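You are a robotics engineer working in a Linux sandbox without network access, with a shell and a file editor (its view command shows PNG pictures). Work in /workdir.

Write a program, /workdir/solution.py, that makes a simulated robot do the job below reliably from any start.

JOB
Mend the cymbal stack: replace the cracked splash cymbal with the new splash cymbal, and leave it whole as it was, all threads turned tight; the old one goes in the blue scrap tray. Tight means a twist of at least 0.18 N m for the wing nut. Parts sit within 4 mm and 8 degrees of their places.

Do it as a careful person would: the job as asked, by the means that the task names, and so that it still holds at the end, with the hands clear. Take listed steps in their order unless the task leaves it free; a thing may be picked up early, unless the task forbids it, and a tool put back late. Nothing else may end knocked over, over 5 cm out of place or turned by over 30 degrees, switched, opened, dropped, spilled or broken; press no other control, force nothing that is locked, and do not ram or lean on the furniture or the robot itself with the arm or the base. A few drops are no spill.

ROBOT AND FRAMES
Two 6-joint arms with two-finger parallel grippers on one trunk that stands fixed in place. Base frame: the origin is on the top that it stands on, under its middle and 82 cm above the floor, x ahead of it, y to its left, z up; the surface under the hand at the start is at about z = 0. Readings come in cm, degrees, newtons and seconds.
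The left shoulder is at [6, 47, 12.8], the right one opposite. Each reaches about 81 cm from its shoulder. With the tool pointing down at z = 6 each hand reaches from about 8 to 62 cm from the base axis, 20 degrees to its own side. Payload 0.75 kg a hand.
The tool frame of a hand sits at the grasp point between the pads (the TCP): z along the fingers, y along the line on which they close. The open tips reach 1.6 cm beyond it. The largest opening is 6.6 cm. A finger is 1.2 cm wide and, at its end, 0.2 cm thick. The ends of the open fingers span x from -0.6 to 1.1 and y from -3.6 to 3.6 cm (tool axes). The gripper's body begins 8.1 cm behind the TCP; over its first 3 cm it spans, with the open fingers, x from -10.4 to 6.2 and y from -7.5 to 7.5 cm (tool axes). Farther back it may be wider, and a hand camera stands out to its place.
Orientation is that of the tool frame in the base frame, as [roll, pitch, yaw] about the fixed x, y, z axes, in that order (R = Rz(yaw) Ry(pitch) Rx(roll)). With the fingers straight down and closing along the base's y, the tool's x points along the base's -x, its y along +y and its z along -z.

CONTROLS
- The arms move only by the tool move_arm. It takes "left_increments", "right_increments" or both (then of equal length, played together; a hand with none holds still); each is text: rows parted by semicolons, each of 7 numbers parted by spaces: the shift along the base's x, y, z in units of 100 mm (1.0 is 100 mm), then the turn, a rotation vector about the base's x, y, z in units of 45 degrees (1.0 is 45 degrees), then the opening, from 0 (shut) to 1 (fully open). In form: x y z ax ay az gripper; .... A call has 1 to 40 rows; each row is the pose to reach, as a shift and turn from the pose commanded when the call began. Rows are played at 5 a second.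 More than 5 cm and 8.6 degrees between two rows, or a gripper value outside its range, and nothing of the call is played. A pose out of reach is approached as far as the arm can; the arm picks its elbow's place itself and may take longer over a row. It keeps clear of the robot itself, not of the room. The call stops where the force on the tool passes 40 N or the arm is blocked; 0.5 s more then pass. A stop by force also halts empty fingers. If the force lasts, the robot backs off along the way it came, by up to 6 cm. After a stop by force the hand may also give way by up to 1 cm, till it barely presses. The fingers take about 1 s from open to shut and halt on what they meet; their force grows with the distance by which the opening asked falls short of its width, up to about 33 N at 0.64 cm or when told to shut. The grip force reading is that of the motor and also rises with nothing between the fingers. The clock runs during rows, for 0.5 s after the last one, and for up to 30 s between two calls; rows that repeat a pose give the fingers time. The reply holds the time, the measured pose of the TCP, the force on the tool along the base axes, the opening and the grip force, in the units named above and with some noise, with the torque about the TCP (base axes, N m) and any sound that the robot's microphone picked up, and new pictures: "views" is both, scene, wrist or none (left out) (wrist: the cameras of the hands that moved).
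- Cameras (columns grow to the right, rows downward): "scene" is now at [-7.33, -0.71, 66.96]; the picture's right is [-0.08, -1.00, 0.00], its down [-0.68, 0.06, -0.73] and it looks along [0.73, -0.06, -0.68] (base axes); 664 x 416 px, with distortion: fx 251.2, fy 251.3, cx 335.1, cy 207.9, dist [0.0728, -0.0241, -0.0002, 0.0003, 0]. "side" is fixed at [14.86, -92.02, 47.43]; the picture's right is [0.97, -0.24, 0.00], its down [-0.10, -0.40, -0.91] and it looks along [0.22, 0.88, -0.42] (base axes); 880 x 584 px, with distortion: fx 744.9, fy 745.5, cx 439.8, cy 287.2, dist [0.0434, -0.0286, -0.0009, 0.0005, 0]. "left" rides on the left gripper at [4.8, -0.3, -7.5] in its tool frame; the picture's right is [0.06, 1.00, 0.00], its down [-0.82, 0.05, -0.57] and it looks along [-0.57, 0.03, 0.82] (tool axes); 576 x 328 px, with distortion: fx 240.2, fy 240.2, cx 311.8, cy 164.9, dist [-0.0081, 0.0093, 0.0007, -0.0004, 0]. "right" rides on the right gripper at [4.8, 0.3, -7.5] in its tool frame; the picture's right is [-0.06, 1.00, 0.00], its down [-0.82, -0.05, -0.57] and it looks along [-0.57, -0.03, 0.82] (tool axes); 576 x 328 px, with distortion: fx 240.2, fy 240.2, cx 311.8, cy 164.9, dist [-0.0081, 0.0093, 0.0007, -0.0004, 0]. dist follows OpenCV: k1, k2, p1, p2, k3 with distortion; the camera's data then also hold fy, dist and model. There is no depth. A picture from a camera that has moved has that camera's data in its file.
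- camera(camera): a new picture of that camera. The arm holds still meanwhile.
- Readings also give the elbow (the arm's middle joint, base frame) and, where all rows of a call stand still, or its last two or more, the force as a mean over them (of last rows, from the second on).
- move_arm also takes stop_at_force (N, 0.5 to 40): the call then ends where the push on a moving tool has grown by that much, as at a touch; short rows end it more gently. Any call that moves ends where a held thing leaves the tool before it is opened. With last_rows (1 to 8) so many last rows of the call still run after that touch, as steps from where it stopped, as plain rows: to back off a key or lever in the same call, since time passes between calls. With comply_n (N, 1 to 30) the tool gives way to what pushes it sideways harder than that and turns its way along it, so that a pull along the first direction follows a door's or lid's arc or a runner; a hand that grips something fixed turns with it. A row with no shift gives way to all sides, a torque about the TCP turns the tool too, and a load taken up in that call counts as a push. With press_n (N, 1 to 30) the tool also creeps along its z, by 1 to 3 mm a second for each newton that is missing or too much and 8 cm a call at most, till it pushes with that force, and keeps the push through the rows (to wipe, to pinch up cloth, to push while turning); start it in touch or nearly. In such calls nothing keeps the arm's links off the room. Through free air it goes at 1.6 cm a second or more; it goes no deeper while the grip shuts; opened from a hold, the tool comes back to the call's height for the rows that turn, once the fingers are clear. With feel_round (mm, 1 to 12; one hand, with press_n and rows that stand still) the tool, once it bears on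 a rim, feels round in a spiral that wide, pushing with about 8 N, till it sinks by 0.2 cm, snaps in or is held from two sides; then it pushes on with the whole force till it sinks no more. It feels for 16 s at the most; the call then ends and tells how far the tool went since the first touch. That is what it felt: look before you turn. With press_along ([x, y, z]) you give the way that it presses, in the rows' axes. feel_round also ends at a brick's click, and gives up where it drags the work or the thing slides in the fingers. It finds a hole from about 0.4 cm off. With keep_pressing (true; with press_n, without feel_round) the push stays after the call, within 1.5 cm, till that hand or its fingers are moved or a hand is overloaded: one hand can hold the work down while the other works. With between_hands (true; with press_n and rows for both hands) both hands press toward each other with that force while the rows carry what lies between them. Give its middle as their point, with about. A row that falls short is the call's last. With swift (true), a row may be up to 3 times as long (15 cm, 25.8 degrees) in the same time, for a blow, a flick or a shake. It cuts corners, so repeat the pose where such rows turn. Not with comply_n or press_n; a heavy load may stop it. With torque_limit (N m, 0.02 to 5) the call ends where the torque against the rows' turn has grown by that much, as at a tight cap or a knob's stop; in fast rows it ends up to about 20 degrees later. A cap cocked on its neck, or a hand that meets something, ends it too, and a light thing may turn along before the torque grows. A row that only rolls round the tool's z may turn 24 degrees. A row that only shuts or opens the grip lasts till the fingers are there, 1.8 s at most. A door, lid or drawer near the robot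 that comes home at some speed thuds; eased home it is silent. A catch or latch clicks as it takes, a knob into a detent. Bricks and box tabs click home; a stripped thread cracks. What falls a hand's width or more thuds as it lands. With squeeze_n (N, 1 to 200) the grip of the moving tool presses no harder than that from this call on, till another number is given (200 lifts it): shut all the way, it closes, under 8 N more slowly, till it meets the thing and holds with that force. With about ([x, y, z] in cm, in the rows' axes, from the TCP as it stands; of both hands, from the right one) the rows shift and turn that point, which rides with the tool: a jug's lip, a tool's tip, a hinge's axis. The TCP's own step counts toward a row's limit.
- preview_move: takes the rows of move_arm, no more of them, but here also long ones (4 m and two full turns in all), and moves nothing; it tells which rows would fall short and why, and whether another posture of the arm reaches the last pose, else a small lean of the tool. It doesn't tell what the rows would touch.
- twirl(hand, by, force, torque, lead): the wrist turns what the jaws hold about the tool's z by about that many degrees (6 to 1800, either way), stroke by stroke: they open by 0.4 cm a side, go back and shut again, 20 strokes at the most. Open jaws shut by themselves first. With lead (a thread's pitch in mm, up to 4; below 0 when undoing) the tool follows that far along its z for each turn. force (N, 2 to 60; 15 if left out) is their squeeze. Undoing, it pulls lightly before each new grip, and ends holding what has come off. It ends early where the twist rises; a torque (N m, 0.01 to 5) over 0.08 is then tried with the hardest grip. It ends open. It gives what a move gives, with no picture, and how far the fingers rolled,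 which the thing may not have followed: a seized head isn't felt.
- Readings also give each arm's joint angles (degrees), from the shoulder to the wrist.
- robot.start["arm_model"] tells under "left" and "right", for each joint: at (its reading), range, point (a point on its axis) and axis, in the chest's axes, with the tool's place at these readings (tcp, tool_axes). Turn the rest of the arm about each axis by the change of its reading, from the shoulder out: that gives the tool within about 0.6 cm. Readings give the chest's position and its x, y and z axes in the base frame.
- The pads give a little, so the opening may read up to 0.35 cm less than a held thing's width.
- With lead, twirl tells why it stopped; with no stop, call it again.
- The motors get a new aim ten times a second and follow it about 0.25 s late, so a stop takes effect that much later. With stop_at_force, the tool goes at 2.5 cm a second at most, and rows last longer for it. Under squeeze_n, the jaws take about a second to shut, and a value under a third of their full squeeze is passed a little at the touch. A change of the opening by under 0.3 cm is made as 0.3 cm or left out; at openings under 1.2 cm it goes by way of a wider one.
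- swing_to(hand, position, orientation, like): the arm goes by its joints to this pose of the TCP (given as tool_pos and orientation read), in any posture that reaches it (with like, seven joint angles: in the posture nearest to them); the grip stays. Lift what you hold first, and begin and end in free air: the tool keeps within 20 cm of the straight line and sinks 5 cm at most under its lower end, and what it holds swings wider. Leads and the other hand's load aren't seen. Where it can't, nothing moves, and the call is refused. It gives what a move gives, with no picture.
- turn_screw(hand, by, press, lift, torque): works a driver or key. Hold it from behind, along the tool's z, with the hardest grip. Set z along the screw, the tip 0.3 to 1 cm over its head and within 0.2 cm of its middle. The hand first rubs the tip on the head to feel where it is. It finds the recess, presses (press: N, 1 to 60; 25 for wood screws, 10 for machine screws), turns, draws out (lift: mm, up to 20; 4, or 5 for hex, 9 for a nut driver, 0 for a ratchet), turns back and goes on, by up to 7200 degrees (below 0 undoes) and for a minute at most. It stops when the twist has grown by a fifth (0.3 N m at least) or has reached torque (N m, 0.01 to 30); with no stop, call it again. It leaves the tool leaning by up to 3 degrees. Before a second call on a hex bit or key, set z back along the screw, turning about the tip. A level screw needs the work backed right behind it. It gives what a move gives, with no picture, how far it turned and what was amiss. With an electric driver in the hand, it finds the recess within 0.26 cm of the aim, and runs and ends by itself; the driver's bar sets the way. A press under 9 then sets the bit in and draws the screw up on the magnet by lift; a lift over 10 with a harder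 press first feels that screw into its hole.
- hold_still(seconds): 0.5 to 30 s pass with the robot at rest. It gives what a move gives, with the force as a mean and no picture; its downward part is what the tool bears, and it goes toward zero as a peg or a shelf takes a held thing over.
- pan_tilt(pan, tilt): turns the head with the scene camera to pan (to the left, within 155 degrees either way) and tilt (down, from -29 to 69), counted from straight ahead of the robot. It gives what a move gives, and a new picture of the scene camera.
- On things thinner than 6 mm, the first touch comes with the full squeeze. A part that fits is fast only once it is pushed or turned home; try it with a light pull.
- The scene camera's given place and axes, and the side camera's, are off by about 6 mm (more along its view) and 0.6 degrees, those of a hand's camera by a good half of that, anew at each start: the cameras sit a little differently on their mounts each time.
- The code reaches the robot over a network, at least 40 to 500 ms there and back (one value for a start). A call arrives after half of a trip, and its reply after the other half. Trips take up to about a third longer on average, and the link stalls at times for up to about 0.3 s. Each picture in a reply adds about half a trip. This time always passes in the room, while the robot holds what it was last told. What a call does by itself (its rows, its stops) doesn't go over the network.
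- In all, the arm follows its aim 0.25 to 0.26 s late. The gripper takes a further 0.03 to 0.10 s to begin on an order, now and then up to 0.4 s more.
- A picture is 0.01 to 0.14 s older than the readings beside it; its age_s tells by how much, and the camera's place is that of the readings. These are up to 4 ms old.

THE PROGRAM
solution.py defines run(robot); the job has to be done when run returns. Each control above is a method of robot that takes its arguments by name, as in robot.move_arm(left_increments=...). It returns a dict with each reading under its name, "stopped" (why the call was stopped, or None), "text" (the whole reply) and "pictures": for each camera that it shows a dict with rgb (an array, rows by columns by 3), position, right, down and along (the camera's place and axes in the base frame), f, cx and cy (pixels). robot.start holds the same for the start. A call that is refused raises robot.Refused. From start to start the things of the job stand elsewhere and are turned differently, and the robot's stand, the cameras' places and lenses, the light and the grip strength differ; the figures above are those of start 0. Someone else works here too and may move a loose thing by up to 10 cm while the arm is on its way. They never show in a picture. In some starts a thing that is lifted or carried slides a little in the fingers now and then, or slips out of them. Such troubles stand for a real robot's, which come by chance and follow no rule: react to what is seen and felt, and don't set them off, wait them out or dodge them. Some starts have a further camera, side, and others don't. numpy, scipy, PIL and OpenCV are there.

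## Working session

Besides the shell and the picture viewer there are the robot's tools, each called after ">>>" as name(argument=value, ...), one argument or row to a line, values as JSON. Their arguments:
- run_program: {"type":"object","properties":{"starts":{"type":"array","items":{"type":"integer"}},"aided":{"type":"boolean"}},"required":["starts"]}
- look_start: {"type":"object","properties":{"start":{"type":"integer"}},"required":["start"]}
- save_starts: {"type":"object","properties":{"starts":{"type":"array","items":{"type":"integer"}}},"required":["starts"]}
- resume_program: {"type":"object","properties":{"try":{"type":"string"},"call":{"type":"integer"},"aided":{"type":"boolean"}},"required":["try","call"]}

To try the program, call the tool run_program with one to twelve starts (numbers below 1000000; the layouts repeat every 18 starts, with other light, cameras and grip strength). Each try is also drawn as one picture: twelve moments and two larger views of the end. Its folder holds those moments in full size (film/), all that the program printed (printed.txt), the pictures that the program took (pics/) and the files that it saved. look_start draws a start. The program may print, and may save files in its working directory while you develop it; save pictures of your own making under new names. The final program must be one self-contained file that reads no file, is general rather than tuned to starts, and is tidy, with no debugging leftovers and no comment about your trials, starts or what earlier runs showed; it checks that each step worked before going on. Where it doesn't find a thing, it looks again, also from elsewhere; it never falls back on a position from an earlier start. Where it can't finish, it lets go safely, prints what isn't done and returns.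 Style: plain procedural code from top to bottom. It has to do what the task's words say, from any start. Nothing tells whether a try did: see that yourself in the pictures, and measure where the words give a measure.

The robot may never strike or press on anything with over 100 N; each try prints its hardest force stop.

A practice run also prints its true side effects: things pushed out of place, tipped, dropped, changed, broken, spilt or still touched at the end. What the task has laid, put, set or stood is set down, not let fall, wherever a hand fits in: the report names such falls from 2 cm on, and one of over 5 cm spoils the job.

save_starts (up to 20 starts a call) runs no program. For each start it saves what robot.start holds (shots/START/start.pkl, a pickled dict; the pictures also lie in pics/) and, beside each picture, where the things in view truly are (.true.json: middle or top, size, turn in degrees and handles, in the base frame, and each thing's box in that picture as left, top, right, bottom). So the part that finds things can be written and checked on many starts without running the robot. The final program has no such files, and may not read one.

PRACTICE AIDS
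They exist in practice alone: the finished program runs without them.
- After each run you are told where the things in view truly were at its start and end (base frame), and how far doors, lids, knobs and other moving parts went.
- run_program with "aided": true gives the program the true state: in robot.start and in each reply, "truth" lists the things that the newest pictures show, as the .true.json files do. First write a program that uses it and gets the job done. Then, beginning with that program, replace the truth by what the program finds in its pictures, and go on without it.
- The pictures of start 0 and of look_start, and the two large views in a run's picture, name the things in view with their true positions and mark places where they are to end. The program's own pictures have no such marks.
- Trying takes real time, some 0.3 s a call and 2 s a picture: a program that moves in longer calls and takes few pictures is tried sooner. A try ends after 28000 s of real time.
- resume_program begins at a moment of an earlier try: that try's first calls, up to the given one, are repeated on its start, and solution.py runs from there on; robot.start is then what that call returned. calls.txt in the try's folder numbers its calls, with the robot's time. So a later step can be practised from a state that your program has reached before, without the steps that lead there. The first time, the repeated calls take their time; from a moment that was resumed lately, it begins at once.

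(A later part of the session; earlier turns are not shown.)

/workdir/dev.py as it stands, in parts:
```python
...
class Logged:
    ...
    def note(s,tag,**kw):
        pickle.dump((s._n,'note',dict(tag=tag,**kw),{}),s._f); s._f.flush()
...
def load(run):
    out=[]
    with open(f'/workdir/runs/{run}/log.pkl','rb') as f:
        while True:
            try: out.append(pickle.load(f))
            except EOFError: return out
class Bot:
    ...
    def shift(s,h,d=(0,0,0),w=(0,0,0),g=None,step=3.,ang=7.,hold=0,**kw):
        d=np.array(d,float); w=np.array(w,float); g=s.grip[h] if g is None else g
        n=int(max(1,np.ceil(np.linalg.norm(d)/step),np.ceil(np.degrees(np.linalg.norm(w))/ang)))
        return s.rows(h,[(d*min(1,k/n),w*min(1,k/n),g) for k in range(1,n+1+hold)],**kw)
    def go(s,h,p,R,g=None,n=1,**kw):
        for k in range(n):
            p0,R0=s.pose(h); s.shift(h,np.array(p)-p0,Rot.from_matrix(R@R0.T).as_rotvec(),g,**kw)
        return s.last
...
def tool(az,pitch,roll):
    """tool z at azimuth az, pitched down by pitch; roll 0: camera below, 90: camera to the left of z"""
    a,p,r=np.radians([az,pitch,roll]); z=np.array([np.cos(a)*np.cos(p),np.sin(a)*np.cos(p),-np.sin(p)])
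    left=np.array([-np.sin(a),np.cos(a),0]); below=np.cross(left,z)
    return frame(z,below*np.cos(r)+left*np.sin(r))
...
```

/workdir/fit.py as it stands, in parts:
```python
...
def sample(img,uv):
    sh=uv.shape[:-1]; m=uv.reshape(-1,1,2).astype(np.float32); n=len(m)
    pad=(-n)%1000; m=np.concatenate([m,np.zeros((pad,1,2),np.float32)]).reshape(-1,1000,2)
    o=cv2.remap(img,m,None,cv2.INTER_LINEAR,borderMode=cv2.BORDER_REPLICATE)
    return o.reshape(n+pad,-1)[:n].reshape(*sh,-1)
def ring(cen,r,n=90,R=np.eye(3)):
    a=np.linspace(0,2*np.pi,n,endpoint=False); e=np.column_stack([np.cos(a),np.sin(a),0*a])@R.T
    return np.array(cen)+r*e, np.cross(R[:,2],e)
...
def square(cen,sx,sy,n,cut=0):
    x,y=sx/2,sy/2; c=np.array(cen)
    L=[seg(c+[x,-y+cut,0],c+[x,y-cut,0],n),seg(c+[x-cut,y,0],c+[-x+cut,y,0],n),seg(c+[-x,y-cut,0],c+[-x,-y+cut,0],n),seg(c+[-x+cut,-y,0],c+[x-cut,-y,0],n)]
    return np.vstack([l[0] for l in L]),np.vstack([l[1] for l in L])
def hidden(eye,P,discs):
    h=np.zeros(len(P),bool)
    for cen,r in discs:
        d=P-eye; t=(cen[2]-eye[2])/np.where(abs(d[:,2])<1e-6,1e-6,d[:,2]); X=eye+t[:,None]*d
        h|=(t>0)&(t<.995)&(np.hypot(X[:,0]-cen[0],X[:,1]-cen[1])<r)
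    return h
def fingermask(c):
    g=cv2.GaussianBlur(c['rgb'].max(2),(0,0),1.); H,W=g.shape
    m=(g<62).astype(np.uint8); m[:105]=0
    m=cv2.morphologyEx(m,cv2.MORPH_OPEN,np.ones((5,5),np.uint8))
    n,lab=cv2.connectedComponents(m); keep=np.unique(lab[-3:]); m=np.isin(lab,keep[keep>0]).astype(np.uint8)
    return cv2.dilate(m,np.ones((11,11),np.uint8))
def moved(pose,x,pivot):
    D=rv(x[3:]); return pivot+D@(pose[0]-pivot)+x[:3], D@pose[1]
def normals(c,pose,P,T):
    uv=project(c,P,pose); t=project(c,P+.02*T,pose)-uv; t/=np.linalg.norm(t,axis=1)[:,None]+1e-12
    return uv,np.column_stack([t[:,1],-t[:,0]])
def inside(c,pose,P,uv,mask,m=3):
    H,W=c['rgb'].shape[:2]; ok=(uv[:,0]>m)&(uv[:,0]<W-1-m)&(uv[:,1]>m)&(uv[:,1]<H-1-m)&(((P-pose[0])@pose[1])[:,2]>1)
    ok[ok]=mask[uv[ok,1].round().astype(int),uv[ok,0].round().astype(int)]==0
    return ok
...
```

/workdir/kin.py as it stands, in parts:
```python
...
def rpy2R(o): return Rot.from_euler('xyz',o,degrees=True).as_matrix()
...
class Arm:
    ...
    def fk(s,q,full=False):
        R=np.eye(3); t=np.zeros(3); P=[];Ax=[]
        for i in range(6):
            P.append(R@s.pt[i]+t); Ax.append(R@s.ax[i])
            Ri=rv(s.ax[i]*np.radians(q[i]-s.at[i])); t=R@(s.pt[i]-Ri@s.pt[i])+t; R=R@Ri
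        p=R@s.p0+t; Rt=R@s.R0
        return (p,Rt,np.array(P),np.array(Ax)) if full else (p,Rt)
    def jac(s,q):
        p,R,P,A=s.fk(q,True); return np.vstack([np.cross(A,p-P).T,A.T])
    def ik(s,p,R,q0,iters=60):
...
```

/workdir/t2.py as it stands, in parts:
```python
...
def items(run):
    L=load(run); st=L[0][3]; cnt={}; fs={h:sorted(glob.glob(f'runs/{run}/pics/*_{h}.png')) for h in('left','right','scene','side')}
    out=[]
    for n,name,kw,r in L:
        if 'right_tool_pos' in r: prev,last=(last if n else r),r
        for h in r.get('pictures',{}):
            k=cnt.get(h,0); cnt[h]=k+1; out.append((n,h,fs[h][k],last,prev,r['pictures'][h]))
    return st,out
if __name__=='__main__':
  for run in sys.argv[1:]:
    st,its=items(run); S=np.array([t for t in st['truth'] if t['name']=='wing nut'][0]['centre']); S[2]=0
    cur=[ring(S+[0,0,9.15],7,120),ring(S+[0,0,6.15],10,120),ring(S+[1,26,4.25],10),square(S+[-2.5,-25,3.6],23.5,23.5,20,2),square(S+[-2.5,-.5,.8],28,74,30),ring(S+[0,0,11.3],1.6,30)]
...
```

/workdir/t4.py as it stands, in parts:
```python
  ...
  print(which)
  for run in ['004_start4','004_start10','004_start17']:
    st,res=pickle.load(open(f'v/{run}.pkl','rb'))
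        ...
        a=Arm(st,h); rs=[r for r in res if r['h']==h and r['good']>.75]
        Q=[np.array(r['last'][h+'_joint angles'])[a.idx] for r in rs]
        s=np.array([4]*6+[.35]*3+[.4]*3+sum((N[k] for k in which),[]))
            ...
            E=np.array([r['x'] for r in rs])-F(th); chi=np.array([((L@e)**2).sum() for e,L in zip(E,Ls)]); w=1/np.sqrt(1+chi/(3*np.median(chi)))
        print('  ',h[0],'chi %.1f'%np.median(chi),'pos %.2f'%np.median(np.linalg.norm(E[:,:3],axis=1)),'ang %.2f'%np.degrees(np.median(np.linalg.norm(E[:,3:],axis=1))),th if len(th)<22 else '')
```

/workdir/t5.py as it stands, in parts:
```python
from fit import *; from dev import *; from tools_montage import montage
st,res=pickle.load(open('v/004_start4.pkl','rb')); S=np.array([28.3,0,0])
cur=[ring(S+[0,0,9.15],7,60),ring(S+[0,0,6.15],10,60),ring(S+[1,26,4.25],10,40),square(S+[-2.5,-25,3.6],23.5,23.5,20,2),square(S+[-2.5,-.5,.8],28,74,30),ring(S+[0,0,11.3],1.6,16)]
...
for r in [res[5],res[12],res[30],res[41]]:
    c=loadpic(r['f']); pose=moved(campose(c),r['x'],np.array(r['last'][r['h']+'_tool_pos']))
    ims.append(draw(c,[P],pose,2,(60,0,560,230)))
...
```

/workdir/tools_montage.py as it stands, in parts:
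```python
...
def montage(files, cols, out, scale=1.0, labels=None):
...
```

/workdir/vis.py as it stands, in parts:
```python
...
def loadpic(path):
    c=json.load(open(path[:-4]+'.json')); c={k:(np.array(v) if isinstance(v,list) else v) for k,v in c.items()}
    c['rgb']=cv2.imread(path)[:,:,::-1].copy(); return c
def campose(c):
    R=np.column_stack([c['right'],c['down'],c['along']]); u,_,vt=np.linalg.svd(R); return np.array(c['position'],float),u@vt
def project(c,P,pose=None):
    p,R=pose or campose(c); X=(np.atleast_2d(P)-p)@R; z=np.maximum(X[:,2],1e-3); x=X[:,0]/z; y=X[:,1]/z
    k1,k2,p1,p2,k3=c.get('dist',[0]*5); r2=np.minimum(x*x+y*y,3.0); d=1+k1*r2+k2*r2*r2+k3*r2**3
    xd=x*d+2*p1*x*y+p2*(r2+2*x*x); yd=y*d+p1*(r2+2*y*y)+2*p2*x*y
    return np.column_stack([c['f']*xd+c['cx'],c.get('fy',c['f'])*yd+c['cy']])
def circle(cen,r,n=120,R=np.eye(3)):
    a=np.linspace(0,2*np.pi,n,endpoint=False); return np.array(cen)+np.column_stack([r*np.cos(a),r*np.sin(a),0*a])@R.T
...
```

View /workdir/v/a.png

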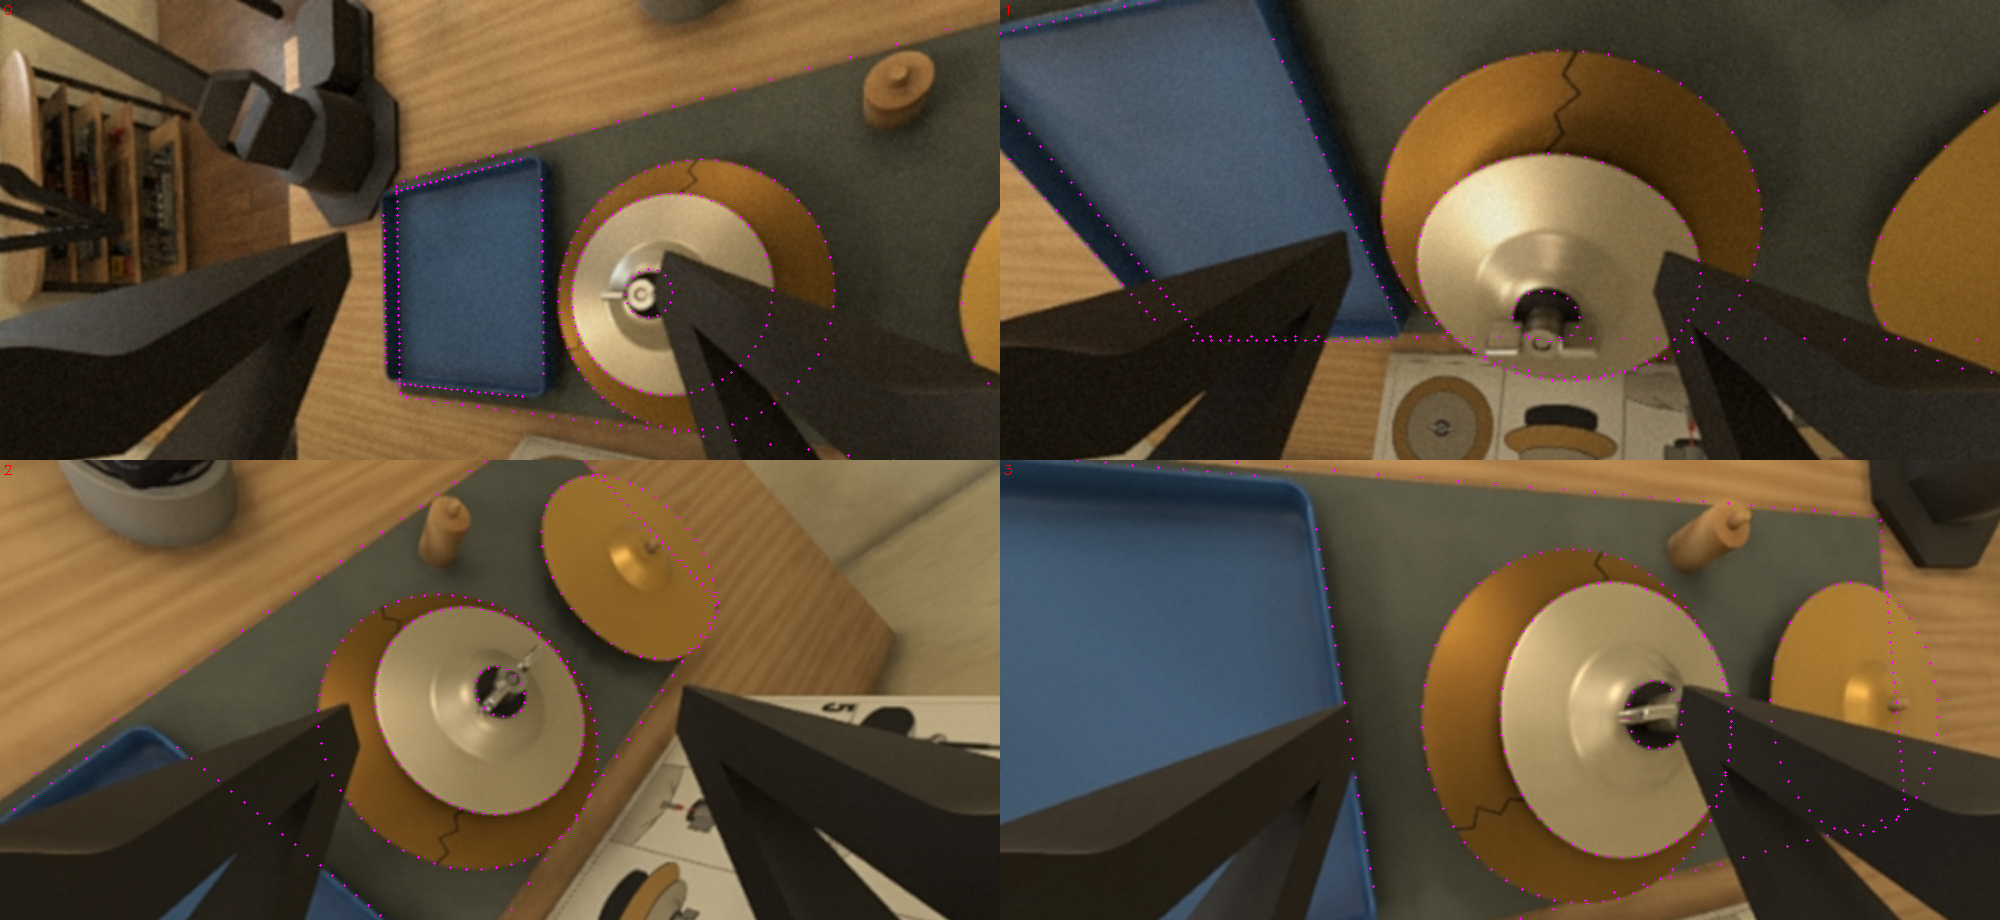

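```bash
cd /workdir; cat > t6.py <<'E'
# joint bundle: kinematic model + geometry, from edge points
from fit import *; from dev import *; import sys, copy
np.set_printoptions(precision=2,suppress=True,linewidth=220)
G0=dict(rb=7,zb=9.15,rc=10,zc=6.15,rn=10,zn=4.25,nx=1,ny=26,tx=-2.5,ty=-25,ts=23.5,tz=3.6,bx=-2.5,by=-.5,bw=28,bl=74,bz=.8,rw=1.6,zw=11.3)
def curves(g,S):
    cur=[ring(S+[0,0,g['zb']],g['rb'],90),ring(S+[0,0,g['zc']],g['rc'],90),ring(S+[g['nx'],g['ny'],g['zn']],g['rn'],70),square(S+[g['tx'],g['ty'],g['tz']],g['ts'],g['ts'],15,2),square(S+[g['bx'],g['by'],g['bz']],g['bw'],g['bl'],25),ring(S+[0,0,g['zw']],g['rw'],24)]
    return np.vstack([c[0] for c in cur]),np.vstack([c[1] for c in cur]),np.concatenate([[i]*len(c[0]) for i,c in enumerate(cur)])
def campred(a,q,c,th,ro):
    p0,R0=a.fk(q); p,R=a.fk(q+th[:6]); Rb=rv(np.radians([*th[15:17],0])); p=a.pt[0]+Rb@(p-a.pt[0])+th[12:15]; R=Rb@R
    pc,Rc=campose(c); lp=R0.T@(pc-p0); lR=R0.T@Rc
    return p+R@(lp+th[6:9]), R@rv(np.radians(th[9:12]))@lR
sig=np.array([4]*6+[.35]*3+[.4]*3+[.5]*3+[.5]*2)
def edge2(img,uv,n,L):
    s=np.arange(-L-1,L+1.01,.5); t=np.column_stack([-n[:,1],n[:,0]])
    pr=sum(sample(img,uv[:,None]+s[None,:,None]*n[:,None]+k*t[:,None]) for k in(-1.5,0,1.5))/3
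    g=np.linalg.norm(pr[:,2:]-pr[:,:-2],axis=2); s=s[1:-1]; i=g[:,1:-1].argmax(1)+1; r=np.arange(len(i)); a,b,d=g[r,i-1],g[r,i],g[r,i+1]
    ok=(b>=a)&(b>=d)
    return s[i]+ok*.25*(a-d)/np.minimum(a-2*b+d,-1e-6), ok*b/(np.linalg.norm(pr[r,i+1],axis=1)+.1)
def run(name,h,gam,use):
    st,res=pickle.load(open(f'v/{name}.pkl','rb')); S=np.array([t for t in st['truth'] if t['name']=='wing nut'][0]['centre']); S[2]=0
    a=Arm(st,h); rs=[r for r in res if r['h']==h and r['good']>.75]
    discs=[(S+[0,0,9.15],7),(S+[0,0,6.15],10),(S+[1,26,4.25],10),(S+[-2.5,-25,3.6],13),(S+[0,0,10.8],2.)]
    P,T,K=curves(G0,S); out=[]; RES=[]
    for r in rs:
        c=loadpic(r['f']); mask=fingermask(c); img=cv2.GaussianBlur((c['rgb']/np.float32(255))**gam,(0,0),.7); tcp=np.array(r['last'][h+'_tool_pos']); x=r['x'].copy(); pose0=campose(c)
        for it in range(3):
            pose=moved(pose0,x,tcp); uv,n=normals(c,pose,P,T); ok=inside(c,pose,P,uv,mask)&~hidden(pose[0],P,discs)&np.isin(K,use)
            uv,n,Q=uv[ok],n[ok],P[ok]; d,g=edge2(img,uv,n,2)
            Jm=np.column_stack([((project(c,Q,moved(pose0,x+1e-4*e,tcp))-uv)*n).sum(1)/1e-4 for e in np.eye(6)]); dx=np.zeros(6); W0=np.diag([1]*3+[100]*3)
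            for _ in range(5):
                w=np.clip(g/.05/gam,0,1)**2/(1+((d-Jm@dx)/.3)**2)/1
                Hh=Jm.T@(w[:,None]*Jm)+W0; dx=np.linalg.solve(Hh,Jm.T@(w*d)-W0@(x-r['x']))
            x=x+dx
        RES.append(np.column_stack([K[ok],d-Jm@dx,g]))
        out.append((c,np.array(r['last'][h+'_joint angles'])[a.idx],tcp,x,np.linalg.inv(Hh)))
    def F(th):
        o=[]
        for c,q,tcp,x,C in out:
            p,R=campred(a,q,c,th,0); p0,R0=campose(c); D=R@R0.T; o.append(np.r_[p-tcp-D@(p0-tcp),Rot.from_matrix(D).as_rotvec()])
        return np.array(o)
    th=np.zeros(17); w=np.ones(len(out)); X=np.array([o[3] for o in out]); Ls=[np.linalg.cholesky(np.linalg.inv(o[4]+np.diag([.03**2]*3+[.001**2]*3))).T for o in out]
    for it in range(4):
        f=F(th)
        if it<2: J=np.stack([(F(th+1e-3*e)-f)/1e-3 for e in np.eye(17)],2)
        A=np.vstack([wi*L@j for L,j,wi in zip(Ls,J,w)]+[np.diag(1/sig)]); y=np.concatenate([wi*L@(x-fi) for L,x,fi,wi in zip(Ls,X,f,w)]+[-th/sig])
        th=th+np.linalg.lstsq(A,y,rcond=None)[0]; E=X-F(th); chi=np.array([((L@e)**2).sum() for e,L in zip(E,Ls)]); w=1/np.sqrt(1+chi/(3*np.median(chi)))
    RES=np.vstack(RES); RES=RES[RES[:,2]>.04]
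    print('  ',h[0],'chi %.1f'%np.median(chi),'pos %.2f'%np.median(np.linalg.norm(E[:,:3],axis=1)),'ang %.2f'%np.degrees(np.median(np.linalg.norm(E[:,3:],axis=1))),th,'res',np.array([np.median(RES[RES[:,0]==k,1]) for k in use]))
if __name__=='__main__':
  for gam,use in[(1,[0,1,2,3,4,5]),(2.2,[0,1,2,3,4,5]),(1,[0,1,2,4]),(1.5,[0,1,2,4]),(2.2,[0,1,2,4])]:
    print(gam,use)
    for name in ['004_start4','004_start10','004_start17']:
        for h in('left','right'): run(name,h,gam,use)
E
time python3 t6.py
```

```text
1 [0, 1, 2, 3, 4, 5]
   l chi 9.7 pos 0.17 ang 0.50 [ 0.02  0.09  0.08  0.01 -0.59 -2.08  0.24 -0.01 -0.12 -0.13 -0.19  0.02 -0.15  0.05 -0.06 -0.16 -0.04] res [-0.05 -0.04 -0.11  0.02  1.17 -0.06]
   r chi 1.9 pos 0.08 ang 0.25 [ 1.39  0.84 -0.79 -4.37 -0.25  2.21  0.   -0.21  0.3   0.01 -0.4   0.05 -0.45  0.28 -0.13 -0.26 -0.41] res [-0.08  0.08 -0.05  0.09  1.23 -0.09]
   l chi 9.4 pos 0.16 ang 0.45 [-1.03  0.48 -0.39  4.07 -2.62  1.53  0.32  0.28 -0.34  0.28  0.05 -0.05 -0.8   0.46 -0.05 -0.65  0.08] res [-0.09 -0.07 -0.09  0.1   0.93 -0.4 ]
   r chi 5.4 pos 0.10 ang 0.28 [-1.21 -0.25  0.24  3.67 -1.27 -1.08  0.07  0.29 -0.07  0.   -0.24 -0.05 -0.35 -0.38  0.06  0.14  0.21] res [-0.06  0.06 -0.04  0.27  1.   -0.17]
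   l chi 1.9 pos 0.10 ang 0.20 [-0.5   0.37 -0.01  1.41  0.31  0.82 -0.11 -0.05 -0.3   0.14 -0.57 -0.    0.06  0.07  0.04 -0.15 -0.24] res [-0.05 -0.03 -0.05  0.09  1.17 -0.31]
   r chi 3.9 pos 0.12 ang 0.32 [ 0.17  0.57 -0.26 -0.32 -0.37  2.06  0.18  0.33 -0.28 -0.07 -0.17 -0.02 -0.13 -0.04 -0.    0.18 -0.11] res [-0.09  0.08 -0.06  0.16  1.08 -0.34]
2.2 [0, 1, 2, 3, 4, 5]
   l chi 5.6 pos 0.10 ang 0.36 [ 0.04  0.17  0.09  0.02 -0.63 -2.04  0.26 -0.03 -0.13 -0.17 -0.2   0.02 -0.14  0.09 -0.02 -0.2  -0.07] res [ 0.   -0.02  0.08  0.06  0.91 -0.34]
   r chi 1.6 pos 0.08 ang 0.21 [ 1.43  0.96 -0.81 -4.41 -0.27  2.21  0.02 -0.21  0.25  0.01 -0.4   0.05 -0.43  0.26 -0.02 -0.27 -0.36] res [-0.01 -0.    0.05  0.28  1.06 -0.37]
   l chi 6.1 pos 0.14 ang 0.34 [-1.07  0.35 -0.35  4.09 -2.64  1.52  0.33  0.28 -0.36  0.28  0.06 -0.04 -0.83  0.45 -0.06 -0.52  0.04] res [ 0.01 -0.05  0.06  0.07  0.82 -0.45]
   r chi 5.5 pos 0.11 ang 0.29 [-1.16 -0.26  0.23  3.67 -1.28 -1.05  0.1   0.28 -0.11 -0.02 -0.26 -0.05 -0.31 -0.42  0.14  0.07  0.31] res [-0.02 -0.01  0.02  0.55  0.57 -0.37]
   l chi 1.1 pos 0.06 ang 0.14 [-0.48  0.33  0.01  1.42  0.29  0.84 -0.11 -0.05 -0.32  0.16 -0.55 -0.    0.07  0.09  0.03 -0.12 -0.25] res [-0.01 -0.    0.05  0.11  1.02 -0.42]
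   r chi 1.8 pos 0.09 ang 0.25 [ 0.23  0.48 -0.26 -0.3  -0.37  2.1   0.21  0.34 -0.33 -0.06 -0.17 -0.02 -0.08 -0.09 -0.    0.07 -0.09] res [-0.02 -0.01  0.02  0.19  1.07 -0.48]
1 [0, 1, 2, 4]
   l chi 7.1 pos 0.17 ang 0.59 [-0.07  0.08  0.07  0.03 -0.58 -2.07  0.23 -0.02 -0.12 -0.15 -0.18  0.02 -0.22  0.03  0.08  0.06 -0.05] res [-0.03 -0.   -0.07  1.06]
   r chi 1.4 pos 0.07 ang 0.22 [ 1.43  0.87 -0.77 -4.37 -0.29  2.23 -0.02 -0.21  0.31  0.01 -0.37  0.05 -0.43  0.24 -0.16 -0.21 -0.48] res [-0.08  0.07 -0.05  1.12]
   l chi 8.0 pos 0.14 ang 0.52 [-1.05  0.3  -0.38  4.07 -2.63  1.54  0.28  0.31 -0.33  0.34  0.12 -0.05 -0.82  0.46  0.13 -0.28  0.14] res [-0.03 -0.03 -0.08  1.07]
   r chi 3.1 pos 0.11 ang 0.30 [-1.16 -0.33  0.26  3.69 -1.31 -1.02  0.06  0.28 -0.06 -0.02 -0.2  -0.05 -0.32 -0.43  0.05  0.11  0.24] res [-0.06  0.05 -0.04  0.87]
   l chi 1.0 pos 0.06 ang 0.18 [-0.48  0.2   0.    1.42  0.3   0.83 -0.11 -0.02 -0.29  0.21 -0.58 -0.01  0.07  0.08  0.11  0.12 -0.21] res [-0.02 -0.02 -0.03  1.29]
   r chi 2.3 pos 0.11 ang 0.34 [ 0.2   0.38 -0.26 -0.29 -0.37  2.11  0.18  0.34 -0.28 -0.06 -0.16 -0.02 -0.11 -0.09 -0.09  0.1  -0.04] res [-0.1   0.07 -0.04  0.83]
1.5 [0, 1, 2, 4]
   l chi 5.2 pos 0.12 ang 0.49 [-0.03  0.14  0.09  0.03 -0.62 -2.07  0.26 -0.02 -0.12 -0.16 -0.21  0.03 -0.19  0.05  0.05 -0.07 -0.05] res [-0.01 -0.01 -0.03  0.93]
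   r chi 1.0 pos 0.05 ang 0.16 [ 1.43  0.92 -0.79 -4.39 -0.28  2.21 -0.   -0.21  0.29  0.   -0.38  0.05 -0.43  0.25 -0.12 -0.21 -0.46] res [-0.04  0.02 -0.01  1.14]
   l chi 4.2 pos 0.10 ang 0.42 [-1.06  0.33 -0.37  4.08 -2.63  1.51  0.3   0.31 -0.35  0.34  0.11 -0.05 -0.82  0.46  0.06 -0.4   0.13] res [-0.01 -0.04 -0.03  0.91]
   r chi 3.4 pos 0.10 ang 0.28 [-1.17 -0.32  0.24  3.69 -1.28 -1.03  0.08  0.28 -0.08 -0.02 -0.23 -0.05 -0.31 -0.42  0.07  0.07  0.27] res [-0.03 -0.   -0.02  0.72]
   l chi 0.8 pos 0.05 ang 0.16 [-0.46  0.21  0.03  1.41  0.28  0.84 -0.11 -0.03 -0.3   0.2  -0.58 -0.01  0.08  0.09  0.09  0.03 -0.19] res [-0.01 -0.02 -0.01  1.16]
   r chi 2.8 pos 0.11 ang 0.30 [ 0.2   0.4  -0.27 -0.29 -0.36  2.11  0.19  0.34 -0.31 -0.06 -0.17 -0.02 -0.11 -0.08 -0.06  0.06 -0.06] res [-0.05  0.01 -0.01  0.87]
2.2 [0, 1, 2, 4]
   l chi 3.1 pos 0.13 ang 0.38 [-0.    0.19  0.09  0.03 -0.63 -2.05  0.28 -0.03 -0.13 -0.17 -0.23  0.03 -0.16  0.07 -0.02 -0.21 -0.06] res [-0.01 -0.02  0.05  0.7 ]
   r chi 1.2 pos 0.06 ang 0.21 [ 1.45  1.02 -0.81 -4.42 -0.28  2.22  0.03 -0.22  0.26  0.   -0.41  0.05 -0.43  0.25 -0.02 -0.22 -0.4 ] res [-0.02 -0.01  0.05  0.95]
   l chi 3.4 pos 0.10 ang 0.34 [-1.04  0.35 -0.36  4.09 -2.64  1.52  0.3   0.32 -0.37  0.34  0.12 -0.04 -0.8   0.47 -0.03 -0.5   0.1 ] res [ 0.   -0.05  0.06  0.64]
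   r chi 4.1 pos 0.12 ang 0.29 [-1.16 -0.3   0.2   3.7  -1.26 -1.03  0.11  0.29 -0.12 -0.02 -0.27 -0.05 -0.3  -0.43  0.17  0.01  0.39] res [-0.02 -0.03  0.02  0.42]
   l chi 1.4 pos 0.06 ang 0.22 [-0.45  0.21  0.04  1.41  0.27  0.85 -0.11 -0.03 -0.3   0.19 -0.57 -0.01  0.09  0.11  0.05 -0.07 -0.15] res [-0.02 -0.01  0.03  0.98]
   r chi 2.9 pos 0.11 ang 0.34 [ 0.2   0.36 -0.26 -0.3  -0.37  2.1   0.21  0.35 -0.33 -0.05 -0.18 -0.02 -0.1  -0.1   0.02 -0.01  0.04] res [-0.03 -0.02  0.02  0.72]
real	0m19.414s
user	0m19.251s
sys	0m0.735s
```

```bash
cd /workdir; cat > t7.py <<'E'
from t6 import *
keys=['rb','zb','zc','rn','zn','nx','ny','tx','ty','ts','tz','bx','by','bw','bl','bz','rw','zw']
data=[]
for name in ['004_start4','004_start10','004_start17']:
    st,res=pickle.load(open(f'v/{name}.pkl','rb')); S=np.array([t for t in st['truth'] if t['name']=='wing nut'][0]['centre']); S[2]=0
    for r in res:
        if r['good']>.8:
            c=loadpic(r['f']); data.append([c,fingermask(c),cv2.GaussianBlur((c['rgb']/np.float32(255))**2.2,(0,0),.7),np.array(r['last'][r['h']+'_tool_pos']),r['x'].copy(),S,r['x']])
g=dict(G0); g['bw']-=.4; g['bl']-=.4
for it in range(7):
    H=np.diag([1/.03**2 if k in('zc',) else 1/.3**2 for k in keys]); bb=-H@np.array([g[k]-G0[k] for k in keys]); RES=[]
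    Z=np.zeros(3); P0,T,K=curves(g,Z); dP=[(curves({**g,k:g[k]+1e-3},Z)[0]) for k in keys]
    for D in data:
        c,mask,img,tcp,x,S,x0=D; P=P0+S; pose0=campose(c)
        discs=[(S+[0,0,9.15],7),(S+[0,0,6.15],10),(S+[1,26,4.25],10),(S+[-2.5,-25,3.6],13),(S+[0,0,10.8],2.)]
        pose=moved(pose0,x,tcp); uv,n=normals(c,pose,P,T); ok=inside(c,pose,P,uv,mask)&~hidden(pose[0],P,discs)
        uv,n,Q=uv[ok],n[ok],P[ok]; d,gr=edge2(img,uv,n,2)
        Jm=np.column_stack([((project(c,Q,moved(pose0,x+1e-4*e,tcp))-uv)*n).sum(1)/1e-4 for e in np.eye(6)]); dx=np.zeros(6); W0=np.diag([1]*3+[100]*3)
        Jg=np.column_stack([((project(c,q[ok]+S,pose)-uv)*n).sum(1)/1e-3 for q in dP])
        for _ in range(5):
            w=np.clip(gr/.1,0,1)**2/(1+((d-Jm@dx)/.4)**2)
            Hh=Jm.T@(w[:,None]*Jm)+W0; dx=np.linalg.solve(Hh,Jm.T@(w*d)-W0@(x-x0))
        B=Jg.T@(w[:,None]*Jm); H+=Jg.T@(w[:,None]*Jg)-B@np.linalg.solve(Hh,B.T); bb+=Jg.T@(w*(d-Jm@dx)); D[4]=x+dx
        RES.append(np.column_stack([K[ok],d-Jm@dx,gr]))
    for k,v in zip(keys,np.linalg.solve(H,bb)): g[k]+=v
    RES=np.vstack(RES); RES=RES[RES[:,2]>.04]
    print({k:round(float(g[k]),2) for k in keys},np.array([np.median(abs(RES[RES[:,0]==k,1])) for k in range(6)]))
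G0.update(g)
for name in ['004_start4','004_start10','004_start17']:
    for h in('left','right'): run(name,h,2.2,[0,1,2,4,5])
E
time python3 t7.py
```

```text
{'rb': 7.0, 'zb': 9.13, 'zc': 6.15, 'rn': 9.99, 'zn': 4.24, 'nx': 1.01, 'ny': 26.01, 'tx': -2.5, 'ty': -25.08, 'ts': 23.49, 'tz': 3.52, 'bx': -2.51, 'by': -0.55, 'bw': 27.63, 'bl': 73.72, 'bz': 0.73, 'rw': 1.62, 'zw': 11.25} [0.08 0.15 0.13 0.25 0.22 0.66]
{'rb': 7.0, 'zb': 9.13, 'zc': 6.15, 'rn': 9.99, 'zn': 4.23, 'nx': 1.02, 'ny': 26.02, 'tx': -2.5, 'ty': -25.08, 'ts': 23.46, 'tz': 3.51, 'bx': -2.52, 'by': -0.56, 'bw': 27.62, 'bl': 73.73, 'bz': 0.72, 'rw': 1.64, 'zw': 11.22} [0.07 0.13 0.09 0.15 0.19 0.57]
{'rb': 7.0, 'zb': 9.13, 'zc': 6.15, 'rn': 9.99, 'zn': 4.23, 'nx': 1.02, 'ny': 26.02, 'tx': -2.49, 'ty': -25.07, 'ts': 23.44, 'tz': 3.5, 'bx': -2.52, 'by': -0.56, 'bw': 27.62, 'bl': 73.73, 'bz': 0.72, 'rw': 1.64, 'zw': 11.18} [0.07 0.13 0.08 0.13 0.18 0.55]
{'rb': 7.0, 'zb': 9.13, 'zc': 6.15, 'rn': 9.99, 'zn': 4.23, 'nx': 1.02, 'ny': 26.02, 'tx': -2.48, 'ty': -25.06, 'ts': 23.42, 'tz': 3.5, 'bx': -2.52, 'by': -0.55, 'bw': 27.61, 'bl': 73.72, 'bz': 0.72, 'rw': 1.65, 'zw': 11.15} [0.07 0.12 0.08 0.13 0.17 0.53]
{'rb': 7.0, 'zb': 9.13, 'zc': 6.15, 'rn': 10.0, 'zn': 4.23, 'nx': 1.02, 'ny': 26.03, 'tx': -2.47, 'ty': -25.05, 'ts': 23.4, 'tz': 3.5, 'bx': -2.52, 'by': -0.54, 'bw': 27.61, 'bl': 73.71, 'bz': 0.72, 'rw': 1.65, 'zw': 11.13} [0.07 0.12 0.08 0.13 0.17 0.51]
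{'rb': 7.0, 'zb': 9.13, 'zc': 6.15, 'rn': 10.0, 'zn': 4.24, 'nx': 1.02, 'ny': 26.03, 'tx': -2.46, 'ty': -25.03, 'ts': 23.38, 'tz': 3.5, 'bx': -2.52, 'by': -0.53, 'bw': 27.62, 'bl': 73.72, 'bz': 0.71, 'rw': 1.65, 'zw': 11.1} [0.07 0.12 0.08 0.13 0.17 0.5 ]
{'rb': 7.0, 'zb': 9.13, 'zc': 6.15, 'rn': 10.0, 'zn': 4.24, 'nx': 1.02, 'ny': 26.03, 'tx': -2.44, 'ty': -25.02, 'ts': 23.35, 'tz': 3.51, 'bx': -2.52, 'by': -0.53, 'bw': 27.62, 'bl': 73.72, 'bz': 0.71, 'rw': 1.65, 'zw': 11.08} [0.07 0.12 0.08 0.13 0.17 0.49]
   l chi 0.5 pos 0.04 ang 0.08 [ 0.01  0.12  0.05  0.03 -0.59 -2.03  0.27 -0.04 -0.15 -0.17 -0.21  0.02 -0.15  0.07 -0.01 -0.09 -0.05] res [ 0.01  0.01  0.01 -0.04 -0.13]
   r chi 0.5 pos 0.03 ang 0.07 [ 1.39  0.89 -0.74 -4.39 -0.32  2.21 -0.01 -0.21  0.26  0.02 -0.35  0.05 -0.46  0.25 -0.09 -0.23 -0.41] res [-0.02  0.01  0.01 -0.    0.01]
   l chi 2.1 pos 0.05 ang 0.12 [-1.09  0.25 -0.34  4.09 -2.64  1.52  0.3   0.29 -0.34  0.3   0.11 -0.05 -0.85  0.46 -0.04 -0.38  0.01] res [ 0.03 -0.02  0.   -0.07 -0.14]
   r chi 1.1 pos 0.05 ang 0.10 [-1.14 -0.31  0.24  3.71 -1.26 -1.    0.04  0.29 -0.14 -0.   -0.14 -0.05 -0.27 -0.42 -0.08  0.11  0.06] res [-0.02 -0.01  0.01  0.01 -0.04]
   l chi 0.4 pos 0.03 ang 0.07 [-0.42  0.22  0.01  1.42  0.31  0.83 -0.12 -0.02 -0.34  0.21 -0.53 -0.01  0.11  0.11  0.05  0.01 -0.21] res [ 0.01  0.   -0.01 -0.03 -0.1 ]
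   r chi 0.6 pos 0.06 ang 0.10 [ 0.1   0.3  -0.23 -0.29 -0.38  2.06  0.16  0.34 -0.31 -0.05 -0.1  -0.02 -0.19 -0.05 -0.1   0.02 -0.1 ] res [-0.02 -0.01 -0.01  0.02 -0.17]
real	0m9.473s
user	0m9.004s
sys	0m0.814s
```

```bash
cd /workdir
cat > solution.py <<'E'
import sys
sys.path.insert(0,'/workdir')
from dev import *
np.set_printoptions(precision=1,suppress=True)
def run(robot):
    robot=Logged(robot); b=Bot(robot); h='right'; a=b.arm[h]
    b.go('left',[22,36,32],tool(0,90,0))
    for p,R in[([28,-10,22],tool(45,90,0)),([28,-14,20],tool(90,10,90))]:
        b.go(h,p,R,hold=2); qc=b.q(h)
        for s in [1]*6+[-1]*12+[1]*12+[-1]*6:
            dq=s*np.array([.25,.25,.25,.4,.4,.5]); p0,R0=a.fk(qc); qc=qc+dq; p1,R1=a.fk(qc)
            b.shift(h,p1-p0,Rot.from_matrix(R1@R0.T).as_rotvec(),hold=2); robot.note('qc',qc=qc)
E
```

```text
(no output)
```

>>> run_program(
  starts=[4,10],
)

```text
start 4: the program ran to its end; ended at 95 s after 75 calls; force stops 0; side effects: none; picture: runs/005_start4/film.png
truly, at the start (base frame, cm): new splash cymbal middle [29.3, 26.0, 5.4], turned -90.0 degrees; bell cymbal middle [28.3, 0.0, 10.0], turned -90.0 degrees; wing nut middle [28.3, 0.0, 12.4], turned -90.0 degrees; cracked splash cymbal middle [28.3, 0.0, 7.2], turned -90.0 degrees; scrap top [25.8, -25.0, 1.2], turned -90.0 degrees; cymbal stand middle [28.3, 0.0, 6.9], turned -90.0 degrees; cymbal leaflet middle [52.8, 3.2, 13.3], turned -92.0 degrees; cymbal board middle [25.8, -0.5, 3.8], turned -90.0 degrees; blue scrap tray middle [25.8, -25.0, 2.2], turned -90.0 degrees
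truly, at the end (base frame, cm): new splash cymbal middle [29.3, 26.0, 5.4], turned -90.0 degrees; bell cymbal middle [28.3, 0.0, 10.0], turned -90.0 degrees; wing nut middle [28.3, 0.0, 12.4], turned -90.0 degrees; cracked splash cymbal middle [28.3, 0.0, 7.2], turned -90.0 degrees; scrap top [25.8, -25.0, 1.2], turned -90.0 degrees; blue scrap tray middle [25.8, -25.0, 2.2], turned -90.0 degrees; cymbal stand middle [28.3, 0.0, 6.9], turned -90.0 degrees; cymbal board middle [25.8, -0.5, 3.8], turned -90.0 degrees; cymbal leaflet middle [52.8, 3.2, 13.3], turned -92.0 degrees

start 10: the program ran to its end; ended at 115 s after 75 calls; force stops 0; side effects: none; picture: runs/005_start10/film.png
truly, at the start (base frame, cm): new splash cymbal middle [34.3, 21.0, 5.4], turned -90.0 degrees; bell cymbal middle [33.3, -5.0, 10.0], turned -90.0 degrees; wing nut middle [33.3, -5.0, 12.4], turned -90.0 degrees; cracked splash cymbal middle [33.3, -5.0, 7.2], turned -90.0 degrees; scrap top [30.8, -30.0, 1.2], turned -90.0 degrees; cymbal stand middle [33.3, -5.0, 6.9], turned -90.0 degrees; blue scrap tray middle [30.8, -30.0, 2.2], turned -90.0 degrees; cymbal board middle [30.8, -5.5, 3.8], turned -90.0 degrees; cymbal leaflet middle [56.6, -2.9, 13.3], turned -91.0 degrees
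truly, at the end (base frame, cm): new splash cymbal middle [34.3, 21.0, 5.4], turned -90.0 degrees; bell cymbal middle [33.3, -5.0, 10.0], turned -90.0 degrees; wing nut middle [33.3, -5.0, 12.4], turned -90.0 degrees; cracked splash cymbal middle [33.3, -5.0, 7.2], turned -90.0 degrees; scrap top [30.8, -30.0, 1.2], turned -90.0 degrees; cymbal stand middle [33.3, -5.0, 6.9], turned -90.0 degrees; cymbal board middle [30.8, -5.5, 3.8], turned -90.0 degrees; blue scrap tray middle [30.8, -30.0, 2.2], turned -90.0 degrees; cymbal leaflet middle [56.6, -2.9, 13.3], turned -91.0 degrees
```

```bash
cd /workdir; python3 -c "import matplotlib" ; cat > plot.py <<'E'
import cv2, numpy as np
def plot(series,title='',w=320,h=200):
    im=np.full((h,w,3),255,np.uint8); X=np.concatenate([s[0] for s in series]); Y=np.concatenate([s[1] for s in series])
    x0,x1,y0,y1=X.min(),X.max()+1e-9,Y.min(),Y.max()+1e-9
    f=lambda x,y:(int(35+(x-x0)/(x1-x0)*(w-40)),int(h-15-(y-y0)/(y1-y0)*(h-35)))
    if y0<0<y1: cv2.line(im,f(x0,0),f(x1,0),(200,200,200))
    for s,col in zip(series,[(200,0,0),(0,0,220),(0,150,0),(150,0,150),(0,150,150),(0,0,0)]*3):
        pts=[f(x,y) for x,y in zip(*s)]
        for p,q in zip(pts,pts[1:]): cv2.line(im,p,q,col,1,cv2.LINE_AA)
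        for p in pts: cv2.circle(im,p,1,col,-1)
    for t,p in[(f'{y1:.2f}',(0,25)),(f'{y0:.2f}',(0,h-15)),(f'{x0:.1f}',(30,h-2)),(f'{x1:.1f}',(w-40,h-2)),(title,(80,12))]: cv2.putText(im,t,p,cv2.FONT_HERSHEY_SIMPLEX,.38,(0,0,0),1)
    return im
E
cat > t8.py <<'E'
from dev import *; from plot import plot; from tools_montage import montage
np.set_printoptions(precision=2,suppress=True,linewidth=220)
ims=[]
for run in['005_start4','005_start10']:
    L=load(run); a=Arm(L[0][3],'right'); rows=[]
    for n,name,kw,r in L:
        if name=='note':
            q=np.array(last['right_joint angles'])[a.idx]; J=a.jac(q); p,R=a.fk(q)
            tau=J[:3].T@np.array(last['right_mean force'])/100+J[3:].T@np.array(last['right_ft_torque'])
            rows.append(np.r_[kw['qc'],q,tau,last['right_tool_pos']-p])
        else: last=r
    rows=np.array(rows); print(rows[:,18:].mean(0),rows[:,18:].std(0))
    for part in(rows[:36],rows[36:]):
        for j in range(6): ims.append(plot([(part[:,j]-part[0,j],part[:,6+j]-part[0,j]),(part[:,j]-part[0,j],part[:,12+j]*(1 if j in(1,2) else 4))],f'j{j}'))
montage(ims,6,'v/a.png',1,['']*24)
E
python3 t8.py
```

```text
[-0.03 -0.01 -0.  ] [0.03 0.02 0.03]
[-0.01  0.02  0.  ] [0.02 0.02 0.03]Traceback (most recent call last):
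  File "<string>", line 1, in <module>
    import matplotlib
ModuleNotFoundError: No module named 'matplotlib'
```

View /workdir/v/a.png

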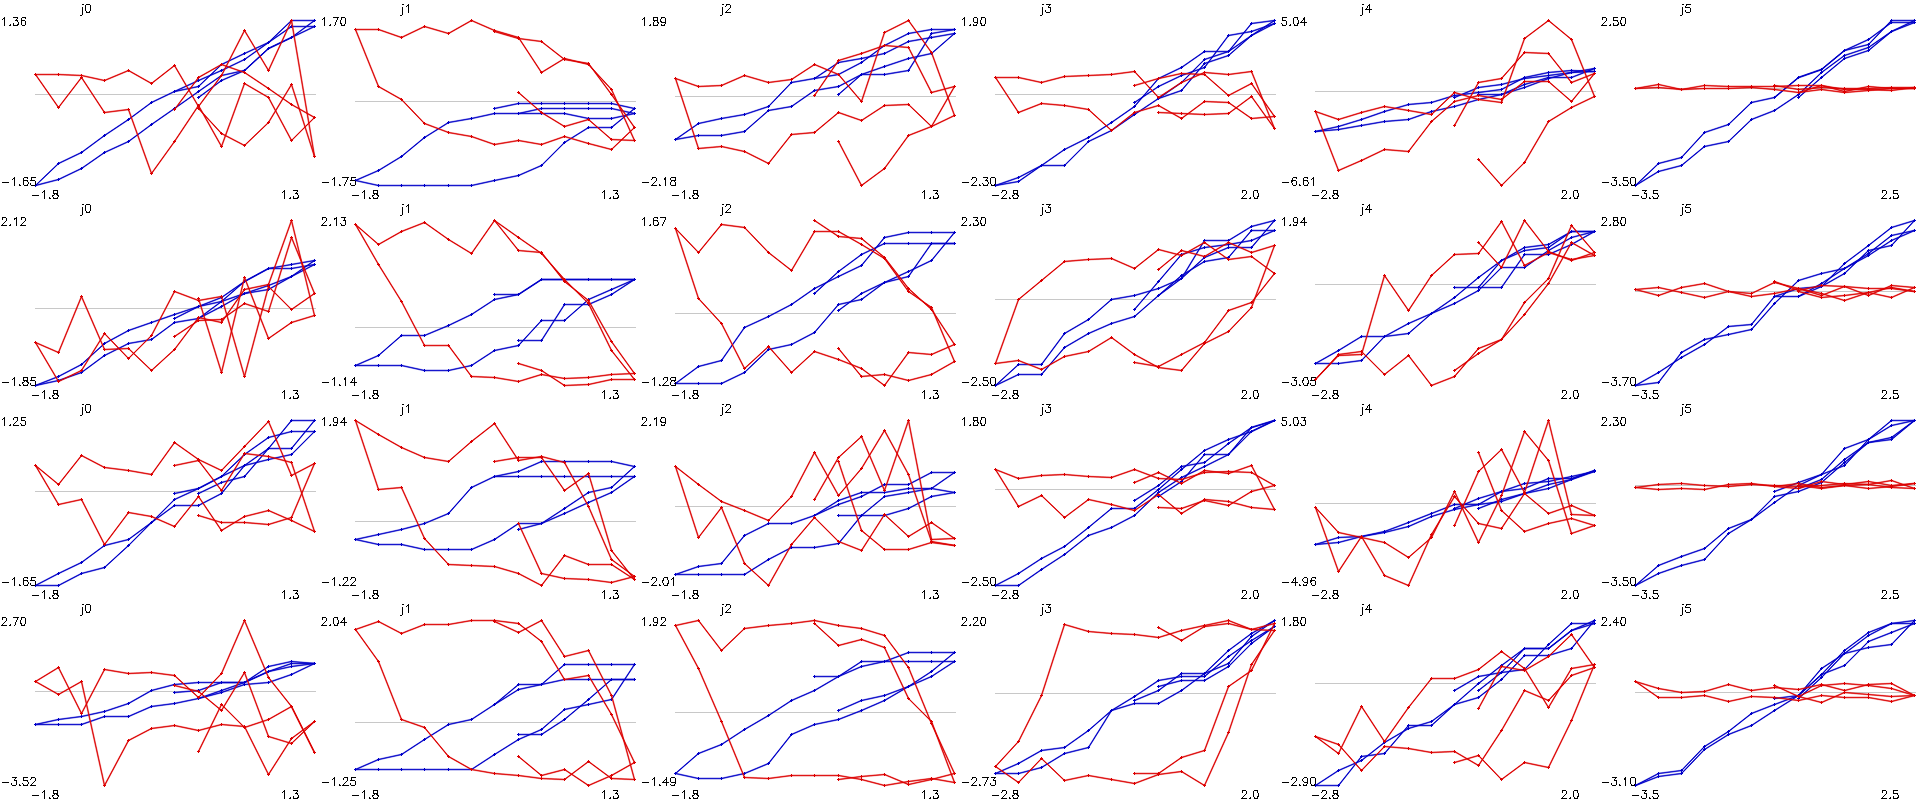

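```bash
cd /workdir; cat > solution.py <<'E'
import sys
sys.path.insert(0,'/workdir')
from dev import *
def run(robot):
    robot=Logged(robot); b=Bot(robot); h='right'; a=b.arm[h]
    b.go('left',[22,36,32],tool(0,90,0))
    pc,Rc=b.pose(h)
    def play(qs,tag):
        nonlocal pc,Rc
        rows=[]
        for q in qs:
            p,R=a.fk(q); rows.append((p-pc,Rot.from_matrix(R@Rc.T).as_rotvec(),1))
        b.rows(h,rows); pc,Rc=p,R; robot.note(tag,qc=qs[-1])
    pc,Rc=np.array(robot.start['right_tool_pos']),rpy2R(robot.start['right_orientation'])
    qc=b.q(h)
    for p,R in[([28,-3,19],tool(45,90,0)),([28,-14,20],tool(90,10,90))]:
        q1,e=a.ik(np.array(p),R,qc); play([qc+(q1-qc)*min(1,t/28) for t in range(1,31)],'go'); qc=q1
        for j in(1,2,0,4):
            for s in [2,-.5,-.5,-.5,-.5,-.5,-.5,-.5,-.5,.5,.5,.5,.5]:
                qc=qc+s*np.eye(6)[j]; play([qc],f'j{j}')
            for k in range(3): b.last=robot.hold_still(seconds=3); robot.note(f'hold{j}',qc=qc)
E
```

```text
(no output)
```

>>> run_program(
  starts=[4],
)

```text
start 4: the program ran to its end; ended at 186 s after 131 calls; force stops 0; side effects: none; picture: runs/006_start4/film.png
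truly, at the start (base frame, cm): new splash cymbal middle [29.3, 26.0, 5.4], turned -90.0 degrees; bell cymbal middle [28.3, 0.0, 10.0], turned -90.0 degrees; wing nut middle [28.3, 0.0, 12.4], turned -90.0 degrees; cracked splash cymbal middle [28.3, 0.0, 7.2], turned -90.0 degrees; scrap top [25.8, -25.0, 1.2], turned -90.0 degrees; cymbal stand middle [28.3, 0.0, 6.9], turned -90.0 degrees; cymbal leaflet middle [52.8, 3.2, 13.3], turned -92.0 degrees; cymbal board middle [25.8, -0.5, 3.8], turned -90.0 degrees; blue scrap tray middle [25.8, -25.0, 2.2], turned -90.0 degrees
truly, at the end (base frame, cm): new splash cymbal middle [29.3, 26.0, 5.4], turned -90.0 degrees; bell cymbal middle [28.3, 0.0, 10.0], turned -90.0 degrees; wing nut middle [28.3, 0.0, 12.4], turned -90.0 degrees; cracked splash cymbal middle [28.3, 0.0, 7.2], turned -90.0 degrees; scrap top [25.8, -25.0, 1.2], turned -90.0 degrees; blue scrap tray middle [25.8, -25.0, 2.2], turned -90.0 degrees; cymbal stand middle [28.3, 0.0, 6.9], turned -90.0 degrees; cymbal board middle [25.8, -0.5, 3.8], turned -90.0 degrees; cymbal leaflet middle [52.8, 3.2, 13.3], turned -92.0 degrees
```

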